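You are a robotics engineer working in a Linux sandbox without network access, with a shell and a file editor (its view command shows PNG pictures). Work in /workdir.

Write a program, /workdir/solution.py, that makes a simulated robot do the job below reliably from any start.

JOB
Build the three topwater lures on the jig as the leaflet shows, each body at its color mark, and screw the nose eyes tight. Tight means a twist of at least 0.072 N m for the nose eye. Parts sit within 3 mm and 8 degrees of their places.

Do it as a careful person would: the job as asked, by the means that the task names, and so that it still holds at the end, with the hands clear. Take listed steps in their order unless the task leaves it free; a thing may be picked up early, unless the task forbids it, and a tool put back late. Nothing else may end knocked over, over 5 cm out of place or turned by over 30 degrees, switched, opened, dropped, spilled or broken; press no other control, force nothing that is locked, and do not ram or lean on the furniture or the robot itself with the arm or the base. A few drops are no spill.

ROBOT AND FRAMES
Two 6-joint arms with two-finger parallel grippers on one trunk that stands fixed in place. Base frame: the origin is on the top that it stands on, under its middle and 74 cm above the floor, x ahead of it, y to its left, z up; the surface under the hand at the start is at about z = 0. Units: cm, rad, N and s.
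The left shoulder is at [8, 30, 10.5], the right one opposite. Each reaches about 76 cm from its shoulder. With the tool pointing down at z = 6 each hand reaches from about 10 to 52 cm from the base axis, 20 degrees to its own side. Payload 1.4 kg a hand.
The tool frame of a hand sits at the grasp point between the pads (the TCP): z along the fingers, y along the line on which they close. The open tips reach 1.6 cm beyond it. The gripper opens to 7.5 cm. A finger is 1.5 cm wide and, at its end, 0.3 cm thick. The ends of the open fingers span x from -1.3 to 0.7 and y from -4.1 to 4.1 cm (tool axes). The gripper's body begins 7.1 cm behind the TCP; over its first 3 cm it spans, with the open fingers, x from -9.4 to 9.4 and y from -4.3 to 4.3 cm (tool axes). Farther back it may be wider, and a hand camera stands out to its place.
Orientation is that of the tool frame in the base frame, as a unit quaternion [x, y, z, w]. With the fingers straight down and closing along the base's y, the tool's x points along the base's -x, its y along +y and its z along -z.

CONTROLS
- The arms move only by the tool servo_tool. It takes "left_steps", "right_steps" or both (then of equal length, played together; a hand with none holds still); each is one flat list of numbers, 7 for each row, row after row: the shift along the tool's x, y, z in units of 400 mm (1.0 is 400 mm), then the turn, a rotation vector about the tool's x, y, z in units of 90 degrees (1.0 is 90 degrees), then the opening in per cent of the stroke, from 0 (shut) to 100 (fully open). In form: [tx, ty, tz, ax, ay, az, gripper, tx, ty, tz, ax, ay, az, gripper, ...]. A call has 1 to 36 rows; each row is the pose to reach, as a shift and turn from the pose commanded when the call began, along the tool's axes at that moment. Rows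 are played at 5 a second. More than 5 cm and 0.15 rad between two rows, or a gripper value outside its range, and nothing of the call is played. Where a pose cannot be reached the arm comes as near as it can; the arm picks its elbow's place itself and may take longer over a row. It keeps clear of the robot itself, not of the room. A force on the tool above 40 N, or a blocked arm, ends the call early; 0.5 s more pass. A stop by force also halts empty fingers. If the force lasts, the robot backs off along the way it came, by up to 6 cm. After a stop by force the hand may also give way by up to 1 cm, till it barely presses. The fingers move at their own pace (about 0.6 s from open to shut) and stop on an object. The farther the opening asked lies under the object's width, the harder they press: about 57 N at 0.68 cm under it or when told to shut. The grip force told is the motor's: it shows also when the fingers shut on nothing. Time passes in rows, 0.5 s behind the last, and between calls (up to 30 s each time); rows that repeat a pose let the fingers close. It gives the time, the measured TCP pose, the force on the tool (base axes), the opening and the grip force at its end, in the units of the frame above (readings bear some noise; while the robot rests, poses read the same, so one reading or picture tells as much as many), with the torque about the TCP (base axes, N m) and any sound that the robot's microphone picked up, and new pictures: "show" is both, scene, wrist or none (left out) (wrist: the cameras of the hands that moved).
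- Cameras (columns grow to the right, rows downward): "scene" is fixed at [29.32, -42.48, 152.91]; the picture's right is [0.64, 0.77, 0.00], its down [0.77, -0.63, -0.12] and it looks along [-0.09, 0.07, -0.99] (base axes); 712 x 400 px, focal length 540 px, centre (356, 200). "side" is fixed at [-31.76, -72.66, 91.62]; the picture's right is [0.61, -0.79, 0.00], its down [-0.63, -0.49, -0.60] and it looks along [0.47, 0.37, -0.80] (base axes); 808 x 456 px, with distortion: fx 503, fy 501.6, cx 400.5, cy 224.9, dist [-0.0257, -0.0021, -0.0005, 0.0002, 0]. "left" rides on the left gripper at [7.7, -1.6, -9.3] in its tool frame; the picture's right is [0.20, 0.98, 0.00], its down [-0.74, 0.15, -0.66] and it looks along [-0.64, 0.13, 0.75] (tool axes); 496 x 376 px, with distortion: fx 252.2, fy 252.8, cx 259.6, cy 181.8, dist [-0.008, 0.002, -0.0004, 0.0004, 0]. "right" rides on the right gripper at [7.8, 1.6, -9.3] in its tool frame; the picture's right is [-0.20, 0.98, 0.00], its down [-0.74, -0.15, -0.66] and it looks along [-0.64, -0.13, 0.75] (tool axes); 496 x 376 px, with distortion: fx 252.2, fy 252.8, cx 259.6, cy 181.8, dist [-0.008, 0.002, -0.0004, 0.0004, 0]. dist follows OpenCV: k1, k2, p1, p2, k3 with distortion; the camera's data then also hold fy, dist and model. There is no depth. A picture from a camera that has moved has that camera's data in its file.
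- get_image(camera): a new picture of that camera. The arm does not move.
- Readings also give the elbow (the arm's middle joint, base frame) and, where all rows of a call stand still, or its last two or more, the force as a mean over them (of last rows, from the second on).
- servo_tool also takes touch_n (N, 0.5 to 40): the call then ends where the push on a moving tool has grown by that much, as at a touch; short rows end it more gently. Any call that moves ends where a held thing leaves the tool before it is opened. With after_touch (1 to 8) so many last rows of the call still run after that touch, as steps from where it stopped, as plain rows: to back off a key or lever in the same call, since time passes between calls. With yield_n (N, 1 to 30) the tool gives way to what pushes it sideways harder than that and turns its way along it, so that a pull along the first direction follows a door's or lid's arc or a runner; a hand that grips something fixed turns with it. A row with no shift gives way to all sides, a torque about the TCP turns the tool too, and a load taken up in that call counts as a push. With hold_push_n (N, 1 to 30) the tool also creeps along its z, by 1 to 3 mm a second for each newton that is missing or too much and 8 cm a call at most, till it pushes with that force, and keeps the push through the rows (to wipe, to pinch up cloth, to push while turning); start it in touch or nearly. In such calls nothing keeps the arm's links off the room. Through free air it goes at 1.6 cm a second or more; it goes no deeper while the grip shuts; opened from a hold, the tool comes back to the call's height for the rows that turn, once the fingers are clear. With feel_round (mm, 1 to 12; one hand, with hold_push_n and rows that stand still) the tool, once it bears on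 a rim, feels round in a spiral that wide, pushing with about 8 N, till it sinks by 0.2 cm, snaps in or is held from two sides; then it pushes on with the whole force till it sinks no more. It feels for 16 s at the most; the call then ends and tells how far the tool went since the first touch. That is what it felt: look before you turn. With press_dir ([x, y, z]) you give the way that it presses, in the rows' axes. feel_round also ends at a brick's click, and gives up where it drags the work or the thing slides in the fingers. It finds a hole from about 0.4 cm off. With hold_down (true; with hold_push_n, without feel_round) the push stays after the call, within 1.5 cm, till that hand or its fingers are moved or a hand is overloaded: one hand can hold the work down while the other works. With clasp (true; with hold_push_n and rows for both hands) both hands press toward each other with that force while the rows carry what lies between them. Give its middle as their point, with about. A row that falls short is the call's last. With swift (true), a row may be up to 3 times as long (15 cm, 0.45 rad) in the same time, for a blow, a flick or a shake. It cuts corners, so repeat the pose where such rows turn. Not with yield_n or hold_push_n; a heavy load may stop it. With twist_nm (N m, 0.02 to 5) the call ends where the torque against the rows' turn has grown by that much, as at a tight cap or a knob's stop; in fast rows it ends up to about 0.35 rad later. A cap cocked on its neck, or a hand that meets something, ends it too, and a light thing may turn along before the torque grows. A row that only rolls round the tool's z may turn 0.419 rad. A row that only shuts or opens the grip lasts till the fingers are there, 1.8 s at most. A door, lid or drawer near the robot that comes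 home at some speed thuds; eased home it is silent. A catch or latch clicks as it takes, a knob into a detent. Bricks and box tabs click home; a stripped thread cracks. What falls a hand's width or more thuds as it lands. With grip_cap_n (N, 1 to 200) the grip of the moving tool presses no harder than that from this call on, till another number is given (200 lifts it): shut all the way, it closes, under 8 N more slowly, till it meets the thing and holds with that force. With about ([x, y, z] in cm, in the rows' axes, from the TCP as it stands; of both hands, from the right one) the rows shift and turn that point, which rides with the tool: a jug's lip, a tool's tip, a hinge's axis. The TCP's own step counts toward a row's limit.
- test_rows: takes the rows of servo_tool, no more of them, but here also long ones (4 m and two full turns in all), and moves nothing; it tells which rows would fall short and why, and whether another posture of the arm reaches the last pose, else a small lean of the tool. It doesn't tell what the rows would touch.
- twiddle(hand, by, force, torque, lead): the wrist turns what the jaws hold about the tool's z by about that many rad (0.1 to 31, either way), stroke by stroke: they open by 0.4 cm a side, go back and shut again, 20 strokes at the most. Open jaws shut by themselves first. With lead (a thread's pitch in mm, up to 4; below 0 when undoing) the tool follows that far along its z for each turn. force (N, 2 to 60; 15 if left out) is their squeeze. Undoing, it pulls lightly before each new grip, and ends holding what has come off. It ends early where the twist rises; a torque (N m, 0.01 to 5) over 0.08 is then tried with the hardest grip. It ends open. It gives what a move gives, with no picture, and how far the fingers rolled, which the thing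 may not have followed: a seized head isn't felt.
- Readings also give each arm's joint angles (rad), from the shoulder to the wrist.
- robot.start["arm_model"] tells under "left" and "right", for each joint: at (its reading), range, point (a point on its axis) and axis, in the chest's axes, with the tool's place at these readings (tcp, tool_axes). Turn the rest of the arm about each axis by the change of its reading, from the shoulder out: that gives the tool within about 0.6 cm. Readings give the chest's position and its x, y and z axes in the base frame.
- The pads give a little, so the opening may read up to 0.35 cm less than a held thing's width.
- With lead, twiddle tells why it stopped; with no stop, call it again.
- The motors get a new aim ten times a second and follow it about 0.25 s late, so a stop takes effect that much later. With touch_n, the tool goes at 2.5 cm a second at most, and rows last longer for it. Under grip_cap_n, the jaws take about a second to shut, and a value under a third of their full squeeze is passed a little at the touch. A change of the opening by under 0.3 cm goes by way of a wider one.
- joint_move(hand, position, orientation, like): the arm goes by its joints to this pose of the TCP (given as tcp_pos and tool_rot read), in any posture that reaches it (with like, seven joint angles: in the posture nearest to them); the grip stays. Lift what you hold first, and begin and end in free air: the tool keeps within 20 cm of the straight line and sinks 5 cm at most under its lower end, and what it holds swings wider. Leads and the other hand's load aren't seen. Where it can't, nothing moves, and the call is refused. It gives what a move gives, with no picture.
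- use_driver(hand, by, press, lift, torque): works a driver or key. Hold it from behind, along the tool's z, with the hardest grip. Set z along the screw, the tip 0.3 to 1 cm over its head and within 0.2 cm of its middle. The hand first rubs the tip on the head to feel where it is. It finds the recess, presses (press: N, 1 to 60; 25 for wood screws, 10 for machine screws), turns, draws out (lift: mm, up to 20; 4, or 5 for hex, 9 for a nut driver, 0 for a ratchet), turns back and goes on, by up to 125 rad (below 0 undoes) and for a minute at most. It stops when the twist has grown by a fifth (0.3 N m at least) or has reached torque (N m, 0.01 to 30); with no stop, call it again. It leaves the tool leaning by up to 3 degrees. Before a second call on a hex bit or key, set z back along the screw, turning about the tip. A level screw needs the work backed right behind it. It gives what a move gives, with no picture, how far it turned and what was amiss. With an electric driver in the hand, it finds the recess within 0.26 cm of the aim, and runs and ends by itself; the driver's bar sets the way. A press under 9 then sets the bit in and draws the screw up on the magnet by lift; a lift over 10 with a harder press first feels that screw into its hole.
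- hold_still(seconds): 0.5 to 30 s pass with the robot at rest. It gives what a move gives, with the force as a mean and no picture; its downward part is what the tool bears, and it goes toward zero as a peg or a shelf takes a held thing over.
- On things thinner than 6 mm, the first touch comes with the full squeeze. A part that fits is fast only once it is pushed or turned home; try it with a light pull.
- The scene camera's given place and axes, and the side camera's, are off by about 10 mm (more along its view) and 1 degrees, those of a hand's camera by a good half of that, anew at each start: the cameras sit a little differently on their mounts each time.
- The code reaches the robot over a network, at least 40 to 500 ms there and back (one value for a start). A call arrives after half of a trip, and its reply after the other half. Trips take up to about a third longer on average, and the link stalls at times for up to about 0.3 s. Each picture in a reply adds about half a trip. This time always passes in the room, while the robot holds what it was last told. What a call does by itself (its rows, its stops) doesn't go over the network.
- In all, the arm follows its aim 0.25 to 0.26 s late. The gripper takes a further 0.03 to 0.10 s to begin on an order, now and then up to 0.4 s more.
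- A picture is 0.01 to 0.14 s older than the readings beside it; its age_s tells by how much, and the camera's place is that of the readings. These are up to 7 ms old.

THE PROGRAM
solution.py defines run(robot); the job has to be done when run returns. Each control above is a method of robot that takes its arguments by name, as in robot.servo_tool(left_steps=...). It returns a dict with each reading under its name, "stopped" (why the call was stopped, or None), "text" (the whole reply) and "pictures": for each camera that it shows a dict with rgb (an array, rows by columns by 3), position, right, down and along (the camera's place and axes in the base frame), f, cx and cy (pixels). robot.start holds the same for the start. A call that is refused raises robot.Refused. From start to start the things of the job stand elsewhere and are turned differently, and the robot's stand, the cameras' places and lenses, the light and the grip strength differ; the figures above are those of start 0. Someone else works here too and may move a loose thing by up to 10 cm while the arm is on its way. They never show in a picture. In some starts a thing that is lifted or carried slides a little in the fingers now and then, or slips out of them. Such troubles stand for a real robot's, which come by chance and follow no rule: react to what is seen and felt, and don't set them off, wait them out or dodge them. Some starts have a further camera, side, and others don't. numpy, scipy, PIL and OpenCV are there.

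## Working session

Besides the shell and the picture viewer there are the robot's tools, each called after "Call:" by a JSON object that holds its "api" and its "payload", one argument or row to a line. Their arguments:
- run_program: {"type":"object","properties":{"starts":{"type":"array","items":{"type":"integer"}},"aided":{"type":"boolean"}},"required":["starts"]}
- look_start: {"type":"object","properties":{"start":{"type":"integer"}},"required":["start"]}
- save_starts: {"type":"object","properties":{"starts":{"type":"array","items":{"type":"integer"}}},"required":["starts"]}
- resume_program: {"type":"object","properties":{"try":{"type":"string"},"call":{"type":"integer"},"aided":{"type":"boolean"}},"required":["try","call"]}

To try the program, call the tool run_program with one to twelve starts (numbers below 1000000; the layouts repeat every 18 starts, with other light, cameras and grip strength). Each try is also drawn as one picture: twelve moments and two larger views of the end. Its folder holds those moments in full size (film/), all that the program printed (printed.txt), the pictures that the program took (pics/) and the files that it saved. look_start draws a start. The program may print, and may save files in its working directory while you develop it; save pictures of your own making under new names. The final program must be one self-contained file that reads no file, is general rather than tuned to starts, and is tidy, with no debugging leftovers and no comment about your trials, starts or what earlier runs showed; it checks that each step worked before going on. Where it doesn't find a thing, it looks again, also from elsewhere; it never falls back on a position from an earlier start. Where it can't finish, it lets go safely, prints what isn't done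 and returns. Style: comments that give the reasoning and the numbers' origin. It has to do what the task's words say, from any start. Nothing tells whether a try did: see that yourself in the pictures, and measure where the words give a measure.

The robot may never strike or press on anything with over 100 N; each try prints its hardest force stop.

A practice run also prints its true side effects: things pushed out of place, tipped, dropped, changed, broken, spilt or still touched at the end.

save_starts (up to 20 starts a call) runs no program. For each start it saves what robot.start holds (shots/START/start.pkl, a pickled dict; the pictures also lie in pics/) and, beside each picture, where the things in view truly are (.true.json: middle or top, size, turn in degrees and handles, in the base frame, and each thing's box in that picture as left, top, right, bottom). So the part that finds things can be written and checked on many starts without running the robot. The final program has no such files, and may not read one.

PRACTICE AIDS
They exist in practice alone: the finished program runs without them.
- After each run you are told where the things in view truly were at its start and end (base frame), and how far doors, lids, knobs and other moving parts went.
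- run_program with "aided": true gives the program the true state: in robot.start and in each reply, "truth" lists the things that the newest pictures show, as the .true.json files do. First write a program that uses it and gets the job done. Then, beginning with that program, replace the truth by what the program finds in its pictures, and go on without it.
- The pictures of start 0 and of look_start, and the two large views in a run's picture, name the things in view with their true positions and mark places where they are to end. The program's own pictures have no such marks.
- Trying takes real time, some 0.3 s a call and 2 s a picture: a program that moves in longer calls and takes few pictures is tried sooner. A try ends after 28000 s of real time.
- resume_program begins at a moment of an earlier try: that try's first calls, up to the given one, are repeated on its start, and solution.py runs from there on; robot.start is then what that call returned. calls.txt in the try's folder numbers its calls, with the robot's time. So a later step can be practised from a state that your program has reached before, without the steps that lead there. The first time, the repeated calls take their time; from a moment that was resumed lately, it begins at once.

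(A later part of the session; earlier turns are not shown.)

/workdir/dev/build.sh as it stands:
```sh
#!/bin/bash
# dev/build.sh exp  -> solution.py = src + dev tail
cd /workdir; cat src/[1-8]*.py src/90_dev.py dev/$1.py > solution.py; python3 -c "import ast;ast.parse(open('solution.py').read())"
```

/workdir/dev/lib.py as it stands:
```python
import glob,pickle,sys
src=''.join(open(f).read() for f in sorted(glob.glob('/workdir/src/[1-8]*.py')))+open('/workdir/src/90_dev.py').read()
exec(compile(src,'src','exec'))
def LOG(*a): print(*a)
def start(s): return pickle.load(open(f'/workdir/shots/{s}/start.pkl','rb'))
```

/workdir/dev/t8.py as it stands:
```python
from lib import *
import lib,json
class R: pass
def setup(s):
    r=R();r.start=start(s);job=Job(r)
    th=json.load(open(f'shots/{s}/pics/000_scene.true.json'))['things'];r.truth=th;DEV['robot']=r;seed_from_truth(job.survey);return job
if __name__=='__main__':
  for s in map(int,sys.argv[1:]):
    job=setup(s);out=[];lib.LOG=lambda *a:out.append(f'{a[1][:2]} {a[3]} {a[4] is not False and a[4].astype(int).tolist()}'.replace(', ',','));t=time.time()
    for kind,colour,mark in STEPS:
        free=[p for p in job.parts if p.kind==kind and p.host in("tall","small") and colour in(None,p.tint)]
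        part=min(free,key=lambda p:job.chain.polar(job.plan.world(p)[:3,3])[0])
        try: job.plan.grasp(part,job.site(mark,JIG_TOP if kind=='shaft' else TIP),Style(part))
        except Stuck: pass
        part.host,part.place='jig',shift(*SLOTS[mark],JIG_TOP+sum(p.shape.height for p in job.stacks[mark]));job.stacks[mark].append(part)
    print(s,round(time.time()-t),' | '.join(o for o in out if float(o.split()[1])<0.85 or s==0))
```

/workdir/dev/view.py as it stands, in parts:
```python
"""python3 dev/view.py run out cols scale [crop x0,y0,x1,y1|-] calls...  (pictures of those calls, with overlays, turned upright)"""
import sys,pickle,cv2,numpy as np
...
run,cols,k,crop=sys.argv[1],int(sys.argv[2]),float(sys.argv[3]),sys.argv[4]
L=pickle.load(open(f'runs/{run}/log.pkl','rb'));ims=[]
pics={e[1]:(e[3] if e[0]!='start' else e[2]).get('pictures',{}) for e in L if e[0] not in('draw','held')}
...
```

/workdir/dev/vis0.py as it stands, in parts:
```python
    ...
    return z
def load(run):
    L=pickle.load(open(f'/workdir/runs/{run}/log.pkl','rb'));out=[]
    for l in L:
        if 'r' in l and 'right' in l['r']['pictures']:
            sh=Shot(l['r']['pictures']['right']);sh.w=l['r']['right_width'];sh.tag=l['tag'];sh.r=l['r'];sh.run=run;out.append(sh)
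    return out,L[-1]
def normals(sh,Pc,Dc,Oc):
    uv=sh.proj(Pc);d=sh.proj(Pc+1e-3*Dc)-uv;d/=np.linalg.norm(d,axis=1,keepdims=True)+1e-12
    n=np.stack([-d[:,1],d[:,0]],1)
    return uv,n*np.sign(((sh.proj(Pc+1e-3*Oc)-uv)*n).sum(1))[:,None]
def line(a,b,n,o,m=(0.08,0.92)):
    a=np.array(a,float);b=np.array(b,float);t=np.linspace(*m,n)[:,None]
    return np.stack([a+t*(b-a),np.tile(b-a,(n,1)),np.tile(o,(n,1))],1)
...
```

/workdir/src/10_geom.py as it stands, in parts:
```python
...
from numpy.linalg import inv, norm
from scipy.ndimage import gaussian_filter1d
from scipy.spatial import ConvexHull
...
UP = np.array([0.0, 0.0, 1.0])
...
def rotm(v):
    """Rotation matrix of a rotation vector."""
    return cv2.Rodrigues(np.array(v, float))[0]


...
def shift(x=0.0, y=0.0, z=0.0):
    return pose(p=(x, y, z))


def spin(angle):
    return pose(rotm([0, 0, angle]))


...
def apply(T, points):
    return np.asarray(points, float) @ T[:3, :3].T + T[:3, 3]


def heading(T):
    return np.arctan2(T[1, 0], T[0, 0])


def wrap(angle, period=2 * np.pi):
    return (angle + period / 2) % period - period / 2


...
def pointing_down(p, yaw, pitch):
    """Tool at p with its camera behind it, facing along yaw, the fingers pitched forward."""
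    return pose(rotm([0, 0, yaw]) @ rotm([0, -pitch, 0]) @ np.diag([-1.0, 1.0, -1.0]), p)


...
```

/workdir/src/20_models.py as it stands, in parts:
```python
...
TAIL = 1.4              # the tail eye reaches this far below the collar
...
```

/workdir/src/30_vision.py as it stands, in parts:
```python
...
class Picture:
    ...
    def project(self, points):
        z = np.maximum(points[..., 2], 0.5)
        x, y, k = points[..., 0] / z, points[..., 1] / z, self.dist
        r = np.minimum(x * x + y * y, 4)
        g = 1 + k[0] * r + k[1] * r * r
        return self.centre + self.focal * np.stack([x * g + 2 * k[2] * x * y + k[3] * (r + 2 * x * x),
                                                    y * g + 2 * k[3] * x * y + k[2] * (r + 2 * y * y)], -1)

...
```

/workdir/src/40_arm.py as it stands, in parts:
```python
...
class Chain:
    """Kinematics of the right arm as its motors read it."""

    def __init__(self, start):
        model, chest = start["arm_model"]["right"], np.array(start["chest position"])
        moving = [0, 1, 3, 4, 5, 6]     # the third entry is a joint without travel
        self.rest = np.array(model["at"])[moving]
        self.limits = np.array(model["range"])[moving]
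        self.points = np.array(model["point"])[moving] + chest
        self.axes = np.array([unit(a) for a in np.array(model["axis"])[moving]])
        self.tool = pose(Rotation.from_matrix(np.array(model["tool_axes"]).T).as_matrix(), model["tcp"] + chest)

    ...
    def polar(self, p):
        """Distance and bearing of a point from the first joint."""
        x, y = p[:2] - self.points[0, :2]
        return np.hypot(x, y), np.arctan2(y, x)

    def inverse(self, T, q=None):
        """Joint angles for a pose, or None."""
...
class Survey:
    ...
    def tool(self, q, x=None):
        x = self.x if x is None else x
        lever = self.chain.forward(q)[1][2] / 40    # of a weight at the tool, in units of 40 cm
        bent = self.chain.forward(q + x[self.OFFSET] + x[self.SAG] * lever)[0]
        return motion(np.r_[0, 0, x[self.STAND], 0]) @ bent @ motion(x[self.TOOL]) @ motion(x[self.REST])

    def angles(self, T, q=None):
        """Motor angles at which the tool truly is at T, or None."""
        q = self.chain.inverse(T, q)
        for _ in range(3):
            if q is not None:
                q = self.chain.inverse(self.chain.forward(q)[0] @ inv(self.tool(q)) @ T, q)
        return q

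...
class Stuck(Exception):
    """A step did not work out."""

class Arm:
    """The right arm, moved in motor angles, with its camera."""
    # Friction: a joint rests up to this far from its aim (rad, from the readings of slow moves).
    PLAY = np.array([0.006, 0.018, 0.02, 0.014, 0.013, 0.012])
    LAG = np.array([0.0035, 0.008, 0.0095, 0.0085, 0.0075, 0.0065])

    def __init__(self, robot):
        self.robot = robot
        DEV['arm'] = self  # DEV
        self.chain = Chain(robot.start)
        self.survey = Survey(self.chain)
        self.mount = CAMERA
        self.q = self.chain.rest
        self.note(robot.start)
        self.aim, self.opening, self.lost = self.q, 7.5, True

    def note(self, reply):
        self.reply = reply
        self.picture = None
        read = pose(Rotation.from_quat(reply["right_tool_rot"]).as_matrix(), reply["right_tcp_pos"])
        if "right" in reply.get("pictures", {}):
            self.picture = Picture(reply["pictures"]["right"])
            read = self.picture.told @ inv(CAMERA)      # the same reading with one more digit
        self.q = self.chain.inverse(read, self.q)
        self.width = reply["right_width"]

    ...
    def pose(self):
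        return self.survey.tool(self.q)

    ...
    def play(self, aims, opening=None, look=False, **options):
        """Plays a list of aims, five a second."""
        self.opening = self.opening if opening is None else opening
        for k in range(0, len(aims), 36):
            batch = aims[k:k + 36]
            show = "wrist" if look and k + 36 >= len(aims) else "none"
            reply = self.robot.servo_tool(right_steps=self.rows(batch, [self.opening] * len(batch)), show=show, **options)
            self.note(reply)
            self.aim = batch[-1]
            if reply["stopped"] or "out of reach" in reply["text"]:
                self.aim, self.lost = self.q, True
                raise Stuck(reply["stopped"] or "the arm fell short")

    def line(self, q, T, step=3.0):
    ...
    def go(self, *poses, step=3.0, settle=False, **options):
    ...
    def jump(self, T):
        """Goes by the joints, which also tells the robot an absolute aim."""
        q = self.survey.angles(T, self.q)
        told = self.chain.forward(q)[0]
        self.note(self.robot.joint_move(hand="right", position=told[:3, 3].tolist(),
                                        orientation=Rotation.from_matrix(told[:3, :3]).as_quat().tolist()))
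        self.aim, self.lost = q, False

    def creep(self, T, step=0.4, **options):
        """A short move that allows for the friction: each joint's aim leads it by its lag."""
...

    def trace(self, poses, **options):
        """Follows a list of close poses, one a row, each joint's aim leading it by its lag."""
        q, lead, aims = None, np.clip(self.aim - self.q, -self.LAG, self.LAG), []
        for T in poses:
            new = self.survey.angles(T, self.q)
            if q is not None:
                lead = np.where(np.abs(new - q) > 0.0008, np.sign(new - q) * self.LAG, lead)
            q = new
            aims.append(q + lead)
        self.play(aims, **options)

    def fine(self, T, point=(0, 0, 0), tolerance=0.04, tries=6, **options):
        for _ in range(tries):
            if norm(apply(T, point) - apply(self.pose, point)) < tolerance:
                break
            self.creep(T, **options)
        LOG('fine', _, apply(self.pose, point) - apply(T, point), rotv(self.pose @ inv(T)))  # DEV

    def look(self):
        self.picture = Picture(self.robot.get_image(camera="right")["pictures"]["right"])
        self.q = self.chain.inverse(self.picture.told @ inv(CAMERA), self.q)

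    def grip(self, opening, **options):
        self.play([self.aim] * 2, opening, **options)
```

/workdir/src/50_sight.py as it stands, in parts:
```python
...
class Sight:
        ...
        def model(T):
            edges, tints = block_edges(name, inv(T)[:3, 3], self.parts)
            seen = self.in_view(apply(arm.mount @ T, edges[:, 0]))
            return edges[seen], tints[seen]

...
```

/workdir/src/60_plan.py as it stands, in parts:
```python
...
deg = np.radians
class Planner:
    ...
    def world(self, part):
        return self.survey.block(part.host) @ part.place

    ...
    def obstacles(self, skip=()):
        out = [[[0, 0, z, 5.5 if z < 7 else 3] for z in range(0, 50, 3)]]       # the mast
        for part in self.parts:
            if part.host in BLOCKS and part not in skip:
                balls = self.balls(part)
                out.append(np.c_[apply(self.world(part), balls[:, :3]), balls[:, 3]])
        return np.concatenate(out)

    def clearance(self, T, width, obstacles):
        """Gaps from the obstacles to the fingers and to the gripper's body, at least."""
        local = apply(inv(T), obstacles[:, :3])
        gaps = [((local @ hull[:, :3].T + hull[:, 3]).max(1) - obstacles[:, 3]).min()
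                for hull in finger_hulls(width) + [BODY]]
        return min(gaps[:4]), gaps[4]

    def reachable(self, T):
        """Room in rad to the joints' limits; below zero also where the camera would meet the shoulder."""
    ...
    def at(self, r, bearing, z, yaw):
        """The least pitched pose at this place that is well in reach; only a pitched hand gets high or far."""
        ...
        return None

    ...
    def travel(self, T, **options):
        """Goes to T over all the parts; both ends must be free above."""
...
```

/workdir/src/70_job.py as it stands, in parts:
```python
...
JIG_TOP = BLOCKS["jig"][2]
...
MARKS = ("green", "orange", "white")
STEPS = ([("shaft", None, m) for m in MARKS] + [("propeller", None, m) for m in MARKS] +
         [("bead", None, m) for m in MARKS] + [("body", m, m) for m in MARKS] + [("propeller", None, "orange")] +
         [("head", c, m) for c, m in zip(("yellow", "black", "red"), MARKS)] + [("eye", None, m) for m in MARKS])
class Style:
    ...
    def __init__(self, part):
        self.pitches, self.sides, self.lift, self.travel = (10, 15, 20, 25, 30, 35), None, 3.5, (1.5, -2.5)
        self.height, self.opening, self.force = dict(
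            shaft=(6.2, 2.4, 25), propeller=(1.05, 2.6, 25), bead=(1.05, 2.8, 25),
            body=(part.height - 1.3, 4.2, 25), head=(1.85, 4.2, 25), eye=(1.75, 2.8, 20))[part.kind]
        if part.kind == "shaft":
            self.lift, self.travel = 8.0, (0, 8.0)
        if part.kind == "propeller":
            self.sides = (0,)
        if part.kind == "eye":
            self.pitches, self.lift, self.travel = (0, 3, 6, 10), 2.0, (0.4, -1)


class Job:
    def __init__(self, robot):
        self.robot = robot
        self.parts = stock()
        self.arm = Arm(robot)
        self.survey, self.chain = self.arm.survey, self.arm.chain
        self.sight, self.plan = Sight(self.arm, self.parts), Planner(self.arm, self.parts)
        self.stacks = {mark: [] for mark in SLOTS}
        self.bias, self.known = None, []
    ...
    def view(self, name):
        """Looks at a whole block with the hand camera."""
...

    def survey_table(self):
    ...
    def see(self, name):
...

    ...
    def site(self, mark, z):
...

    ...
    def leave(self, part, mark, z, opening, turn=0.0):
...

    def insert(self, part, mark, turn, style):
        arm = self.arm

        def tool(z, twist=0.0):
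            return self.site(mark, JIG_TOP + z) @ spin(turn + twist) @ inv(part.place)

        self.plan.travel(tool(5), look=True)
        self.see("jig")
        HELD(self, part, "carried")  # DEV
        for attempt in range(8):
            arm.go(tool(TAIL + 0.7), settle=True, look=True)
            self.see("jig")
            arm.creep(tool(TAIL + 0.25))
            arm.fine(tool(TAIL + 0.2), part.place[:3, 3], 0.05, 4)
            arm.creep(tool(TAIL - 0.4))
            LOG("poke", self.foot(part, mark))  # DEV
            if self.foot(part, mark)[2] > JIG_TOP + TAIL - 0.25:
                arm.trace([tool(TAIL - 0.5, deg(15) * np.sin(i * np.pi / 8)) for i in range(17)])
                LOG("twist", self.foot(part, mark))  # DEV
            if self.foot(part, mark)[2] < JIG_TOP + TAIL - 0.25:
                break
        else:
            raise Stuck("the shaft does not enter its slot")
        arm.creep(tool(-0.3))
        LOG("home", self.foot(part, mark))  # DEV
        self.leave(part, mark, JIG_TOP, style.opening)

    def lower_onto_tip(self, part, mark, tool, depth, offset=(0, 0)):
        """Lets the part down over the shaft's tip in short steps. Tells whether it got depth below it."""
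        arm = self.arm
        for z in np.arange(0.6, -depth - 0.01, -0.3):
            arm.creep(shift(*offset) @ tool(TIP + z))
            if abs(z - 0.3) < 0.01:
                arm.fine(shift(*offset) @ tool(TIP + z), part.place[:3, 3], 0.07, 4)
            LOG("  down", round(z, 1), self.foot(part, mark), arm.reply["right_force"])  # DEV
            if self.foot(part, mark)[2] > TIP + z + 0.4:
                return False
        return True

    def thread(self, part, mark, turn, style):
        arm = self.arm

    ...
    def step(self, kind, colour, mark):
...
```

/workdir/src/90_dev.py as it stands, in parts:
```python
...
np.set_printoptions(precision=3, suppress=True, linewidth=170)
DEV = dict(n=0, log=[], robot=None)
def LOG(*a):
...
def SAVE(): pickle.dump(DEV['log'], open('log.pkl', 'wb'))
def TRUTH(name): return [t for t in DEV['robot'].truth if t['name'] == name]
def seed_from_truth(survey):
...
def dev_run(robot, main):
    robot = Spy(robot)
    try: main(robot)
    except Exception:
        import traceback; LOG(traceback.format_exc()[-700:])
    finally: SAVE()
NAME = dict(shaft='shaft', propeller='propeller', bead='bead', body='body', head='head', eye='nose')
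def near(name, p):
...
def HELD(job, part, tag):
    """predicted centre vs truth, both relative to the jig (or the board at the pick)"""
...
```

```bash
cd /workdir; python3 - <<'E'
import re
p='src/40_arm.py'; s=open(p).read()
s=s.replace('''        self.q = self.chain.inverse(read, self.q)
        self.width''','''        self.q = self.chain.inverse(read, np.array(reply["right_joint angles"])[Chain.MOVING])
        self.width''')
s=s.replace('''    """Kinematics of the right arm as its motors read it."""
''','''    """Kinematics of the right arm as its motors read it."""
    MOVING = [0, 1, 3, 4, 5, 6]     # the third entry of the readings is a joint without travel
''')
s=s.replace('''        moving = [0, 1, 3, 4, 5, 6]     # the third entry is a joint without travel
''','').replace('[moving]','[self.MOVING]')
s=s.replace('''        self.q = self.chain.rest
        self.note(robot.start)
        self.aim, self.opening, self.lost = self.q, 7.5, True
''','''        self.note(robot.start)
        self.aim, self.opening = self.q, 7.5
''')
s=s.replace('''            if reply["stopped"] or "out of reach" in reply["text"]:
                self.aim, self.lost = self.q, True
                raise Stuck(reply["stopped"] or "the arm fell short")
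''','''            if reply["stopped"]:
                self.aim = self.q       # a stop makes the measured pose the commanded one
                raise Stopped(reply["stopped"])
            if "out of reach" in reply["text"]:
                self.jump(self.pose)
                raise Stuck("the arm fell short")
''')
s=s.replace('''class Arm:''','''class Stopped(Stuck):
    """The robot ended a move early."""


class Arm:''')
s=s.replace("self.aim, self.lost = q, False","self.aim = q")
s=s.replace("new = self.survey.angles(T, self.q)\n","new = self.survey.angles(T, self.q if q is None else q)\n")
s=s.replace('''    def trace(self, poses, **options):
        """Follows a list of close poses, one a row, each joint's aim leading it by its lag."""
        q, lead, aims = None, np.clip(self.aim - self.q, -self.LAG, self.LAG), []''','''    def trace(self, poses, **options):
        """Follows a list of close poses, one a row, each joint's aim leading it by its lag."""
        q, lead, aims = None, np.clip(self.aim - self.q, -self.LAG, self.LAG), []''')
open(p,'w').write(s)

p='src/90_dev.py'; s=open(p).read()
a=s.index('DEV = dict'); b=s.index('def TRUTH')
s=s[:a]+'''class Stream:
    def append(s, e):
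        with open('log.pkl', 'ab') as f: pickle.dump(e, f)
DEV = dict(n=0, log=Stream(), robot=None, t=0, where={})
def LOG(*a):
    with open('log.txt', 'a') as f: print(f"[{DEV['n']}]", *a, file=f)
def DRAW(picture, T, model, tag):
    DEV['log'].append(('draw', DEV['n'], tag, picture.project(apply(T, model(T)[0][:, 0]))))
class Spy:
    def __init__(s, r):
        s.r = r; s.Refused = r.Refused; DEV['robot'] = s; s.start = dict(r.start)
        s.truth = s.start.get('truth')
        DEV['log'].append(('start', 0, s.start)); LOG('wall', time.strftime('%H:%M:%S'))
    def __getattr__(s, k):
        def f(**kw):
            out = getattr(s.r, k)(**kw)
            DEV['n'] += 1; DEV['log'].append((k, DEV['n'], kw, out)); DEV['t'] = out.get('time', DEV['t'])
            if out.get('pictures') and 'truth' in out: s.truth = out['truth']
            extra = [l for l in out['text'].split('\\n') if not l.startswith(('left_', 'right_', 'chest', 'time', 'right joints allow', 'left joints allow', 'taken'))]
            if extra: LOG(k, extra)
            return out
        return f
'''+s[b:]
s=s.replace("    finally: SAVE()\n","    LOG('wall', time.strftime('%H:%M:%S'), DEV['t'])\n")
open(p,'w').write(s)

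p='src/70_job.py'; s=open(p).read()
s=s.replace('''class Job:''','''class Search:
    """Chooses where to poke next: a belief about the unseen offset of a hole, thinned by each miss."""

    def __init__(self, spread, window):
        self.window = np.array(window)
        axes = [np.arange(-8, 9) * s / 2 for s in spread]
        self.grid = np.stack(np.meshgrid(*axes, indexing="ij"), -1)
        self.belief = (1 + ((self.grid / spread) ** 2).sum(-1) / 3) ** -3.0     # with long tails
        self.blur = 1.4 * self.window / spread

    def best(self):
        chance = gaussian_filter(self.belief, self.blur, mode="constant")
        return self.grid[np.unravel_index(chance.argmax(), chance.shape)]

    def missed(self, at):
        self.belief *= 1 - 0.9 * np.exp(-(((self.grid - at) / self.window) ** 4).sum(-1))


class Job:''')
a=s.index("        def tool(z, twist=0.0):"); b=s.index("        arm.creep(tool(-0.3))")
s=s[:a]+'''        def tool(z, off=(0, 0, 0)):
            return self.site(mark, JIG_TOP + z) @ shift(*off[:2]) @ spin(turn + off[2]) @ inv(part.place)

        self.plan.travel(tool(5), look=True)
        self.see("jig")
        HELD(self, part, "carried")  # DEV
        arm.go(tool(TAIL + 0.7), settle=True, look=True)
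        self.see("jig")
        search = Search([0.07, 0.07, deg(4)], [0.09, 0.055, deg(5.5)])
        for attempt in range(30):
            off = search.best()
            arm.creep(tool(TAIL + 0.25, off))
            arm.fine(tool(TAIL + 0.2, off), part.place[:3, 3], 0.06, 3)
            arm.creep(tool(TAIL - 0.4, off), look=True)
            foot = self.foot(part, mark)
            LOG("poke", off, foot)  # DEV
            HELD(self, part, "poked")  # DEV
            if foot[2] < JIG_TOP + TAIL - 0.25:
                break
            search.missed(np.r_[foot[:2], off[2]])
        else:
            raise Stuck("the shaft does not enter its slot")
'''+s[b:].replace("tool(-0.3))","tool(-0.3, off))")
s=s.replace('''        pass
''','''        arm = self.arm
        self.lower_onto_tip(part, mark, tool, 1.2)
        z = self.foot(part, mark)[2]
        bearing = self.chain.polar(tool(z)[:3, 3])[1]
        middle = wrap(bearing - heading(tool(z)) - np.pi)
        ends = middle + np.pi / 2, middle - np.pi / 2

        def hand(z, angle):
            pivot = self.site(mark, z + 0.5)[:3, 3]
            return pose(rotm(lean * np.array([np.sin(bearing), -np.cos(bearing), 0])), pivot) @ shift(*-pivot) @ tool(z, angle)

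        def arc(z, a, b, step):
            return [hand(z, angle) for angle in np.linspace(a, b, int(abs(b - a) / step) + 2)]

        for lean in deg([0, 1, 2, 3, 4]):
            if min(self.plan.reachable(hand(z, a)) for a in ends) > 0.02:
                break
        LOG("screw", z, np.degrees([middle, lean]))  # DEV
        arm.trace(arc(z - 0.3, 0, ends[1], 0.12))
        for stroke in range(14):
            level = z - 0.03 * min(stroke + 1, 8)
            arm.grip(2.6)
            arm.trace(arc(level, *ends[::-1], 0.3) + [hand(level, ends[0])], swift=True)
            arm.grip(0, grip_cap_n=200, look=stroke == 0)
            width = arm.width  # DEV
            try:
                arm.trace(arc(level - 0.25 * (stroke == 0), *ends, 0.12), twist_nm=0.14, look=stroke > 6)
                LOG("stroke", stroke, width, arm.width, self.foot(part, mark), arm.reply["right_moment"], (arm.aim - arm.q)[5].round(3))  # DEV
            except Stopped:
                angle = middle + wrap(heading(arm.pose) + np.pi - bearing)
                LOG("stop", stroke, width, arm.width, np.degrees(ends[0] - angle), self.foot(part, mark), arm.reply["right_moment"])  # DEV
                if stroke > 4:
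                    break
        else:
            raise Stuck("the nose eye does not get tight")
        try:  # DEV
            arm.trace(arc(level, angle, angle - 0.4, 0.05), twist_nm=0.14, look=True)  # DEV
            LOG("again no stop", arm.reply["right_moment"], (arm.aim - arm.q)[5].round(3))  # DEV
        except Stopped:  # DEV
            LOG("again", np.degrees(angle - middle - wrap(heading(arm.pose) + np.pi - bearing)), arm.reply["right_moment"])  # DEV
        self.leave(part, mark, z - 0.3, style.opening)
        part.host = "hand"
        arm.trace(arc(level, angle, middle, 0.12))
        part.host = "jig"
''')
s=s.replace('''        part.host = "hand"
        arm.trace(arc(level, angle, middle, 0.12))
        part.host = "jig"
''','''        arm.trace(way_back)
''').replace('''        self.leave(part, mark, z - 0.3, style.opening)
''','''        way_back = arc(level, angle, middle, 0.12)
        self.leave(part, mark, z - 0.3, style.opening)
''')
s=s.replace('''self.pitches, self.lift, self.travel = (0, 3, 6, 10), 2.0, (0.4, -1)''','''self.pitches, self.sides, self.lift, self.travel = (0, 3, 6, 10), (0, 10, -10, 20, -20), 2.0, (0.4, -1)''')
open(p,'w').write(s)
s=open('src/10_geom.py').read().replace("import gaussian_filter1d","import gaussian_filter, gaussian_filter1d"); open('src/10_geom.py','w').write(s)

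s=open('dev/lib.py').read()+'''
def load(run):
    out=[]
    with open(f'/workdir/runs/{run}/log.pkl','rb') as f:
        while True:
            try: out.append(pickle.load(f))
            except EOFError: break
    return out[0] if len(out)==1 else out
class Null:
    def append(s,e): pass
DEV['log']=Null()
'''
open('dev/lib.py','w').write(s)
s=open('dev/view.py').read().replace("L=pickle.load(open(f'runs/{run}/log.pkl','rb'))","from lib import load\nL=load(run)"); open('dev/view.py','w').write(s)
E
cat > /tmp/b.py <<'E'
import sys; sys.path.insert(0,'dev')
from t8 import *
job=setup(16)
for p in job.parts[:3]: print(job.chain.polar(job.plan.world(p)[:3,3]), np.degrees(heading(job.plan.world(p))))
part=max(job.parts[:3],key=lambda p:job.chain.polar(job.plan.world(p)[:3,3])[0])
for p in job.parts[:3]:
    if p is not part: p.host='gone'
here=job.plan.world(part); ob=job.plan.obstacles(skip=[part]); b=job.chain.polar(here[:3,3])[1]
for h in (6.2,7.5):
  for pitch in (15,20,25,30,35,40):
    g=pointing_down(UP*h,b-heading(here),np.radians(pitch))
    print(h,pitch,[(np.round(job.plan.clearance(shift(z=z)@here@g,2.4,ob),1).tolist(),round(job.plan.reachable(shift(z=z)@here@g),2)) for z in (0,2,4,8)])
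for m in MARKS:
  G=job.site(m,JIG_TOP); b=job.chain.polar(G[:3,3]); print(m,b,[[round(job.plan.reachable(shift(z=z)@G@pointing_down(UP*6.2,b[1]-heading(G),np.radians(p))),2) for z in (0,8)] for p in (25,30,35,40)])
E
python3 /tmp/b.py | sed 's/np.float64//g'
```

```text
((55.514214132553825), (-0.6519143337990887)) 134.0
((49.09784423538416), (-0.6320064354732139)) 134.0
((42.70677518110039), (-0.6061271296627316)) 134.0
6.2 15 [([3.6, 5.3], -1.0), ([4.0, 7.3], -1.0), ([4.3, 9.2], -1.0), ([5.9, 13.1], -1.0)]
6.2 20 [([3.6, 4.3], -1.0), ([4.0, 6.2], -1.0), ([4.3, 8.0], -1.0), ([6.4, 11.8], -1.0)]
6.2 25 [([3.6, 3.2], -1.0), ([3.9, 5.0], -1.0), ([4.3, 6.9], -1.0), ([6.1, 10.5], -1.0)]
6.2 30 [([3.6, 2.8], (0.55)), ([3.9, 3.9], (0.43)), ([4.2, 5.7], -1.0), ([5.7, 9.1], -1.0)]
6.2 35 [([3.6, 2.8], (0.77)), ([3.9, 2.8], (0.69)), ([4.2, 4.5], (0.59)), ([5.2, 7.8], -1.0)]
6.2 40 [([3.6, 2.8], (0.96)), ([3.9, 2.8], (0.89)), ([4.1, 3.3], (0.8)), ([4.7, 6.4], (0.61))]
7.5 15 [([3.8, 6.6], -1.0), ([4.2, 8.5], -1.0), ([4.5, 10.5], -1.0), ([6.2, 14.3], -1.0)]
7.5 20 [([3.8, 5.5], -1.0), ([4.2, 7.4], -1.0), ([4.5, 9.3], -1.0), ([7.0, 13.0], -1.0)]
7.5 25 [([3.8, 4.4], -1.0), ([4.2, 6.2], -1.0), ([4.5, 8.0], -1.0), ([7.2, 11.7], -1.0)]
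7.5 30 [([3.8, 3.3], (0.48)), ([4.1, 5.1], (0.31)), ([4.4, 6.8], -1.0), ([6.8, 10.3], -1.0)]
7.5 35 [([3.8, 2.8], (0.72)), ([4.1, 3.9], (0.62)), ([4.4, 5.5], (0.51)), ([6.3, 8.8], -1.0)]
7.5 40 [([3.8, 2.8], (0.91)), ([4.0, 2.8], (0.83)), ([4.3, 4.3], (0.74)), ([5.7, 7.4], (0.53))]
green ((18.910509741069816), (0.16446652373475515)) [[(-0.07), (0.36)], [(-0.15), (0.4)], [(-0.2), (0.3)], [(-0.24), (0.2)]]
orange ((24.837299855141683), (-0.11760508528006917)) [[(0.48), (0.46)], [(0.42), (0.54)], [(0.37), (0.62)], [(0.34), (0.61)]]
white ((31.948013232771544), (-0.2831169039926225)) [[(0.82), (0.5)], [(0.93), (0.61)], [(0.84), (0.72)], [(0.75), (0.82)]]
```

```bash
cd /workdir; sed -i 's/(10, 15, 20, 25, 30, 35), None/(10, 15, 20, 25, 30, 35, 40), None/' src/70_job.py; cat > dev/full.py <<'E'

def main(robot):
    job = Job(robot)
    try:
        job.survey_table()
        for s in STEPS:
            LOG('STEP', s, DEV['t']); job.step(*s)
        job.plan.travel(job.plan.at(26, 0.3, 22, 0.3), opening=4, look=True)
        LOG('DONE')
    finally:
        job.arm.look(); robot.get_image(camera='scene')
def run(robot): dev_run(robot, main)
E
dev/build.sh full; python3 dev/t8.py 16 14; python3 - <<'E'
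import sys; sys.path.insert(0,'dev')
from lib import *
s=Search([0.07, 0.07, deg(4)], [0.09, 0.055, deg(5.5)])
for i in range(16):
    b=s.best(); print(b*[1,1,57],end=' '); s.missed(b)
E
```

```text
16 40 sh 0.79 [40,-6,-5] | pr 0.18 [25,135,-5] | ey 0.6 [0,115,5] | ey 0.6 [0,115,-5] | ey 0.57 [3,115,-15]
14 14 pr 0.25 [25,-107,-20] | ey 0.61 [0,-87,-40] | ey 0.61 [0,-87,-20] | ey 0.6 [0,-107,10]
[0. 0. 0.] [ 0.   -0.07  0.  ] [0.   0.07 0.  ] [-0.035  0.     0.   ] [0.07 0.   0.  ] [ 0.    -0.105  0.   ] [0.    0.105 0.   ] [-0.035  0.    -5.969] [-0.035  0.     5.969] [ 0.105 -0.07   0.   ] [-0.105  0.07   0.   ] [0.105 0.07  0.   ] [-0.105 -0.07   0.   ] [ 0.035 -0.07  -7.959] [0.035 0.07  7.959] [ 0.035 -0.07   7.959] 
```

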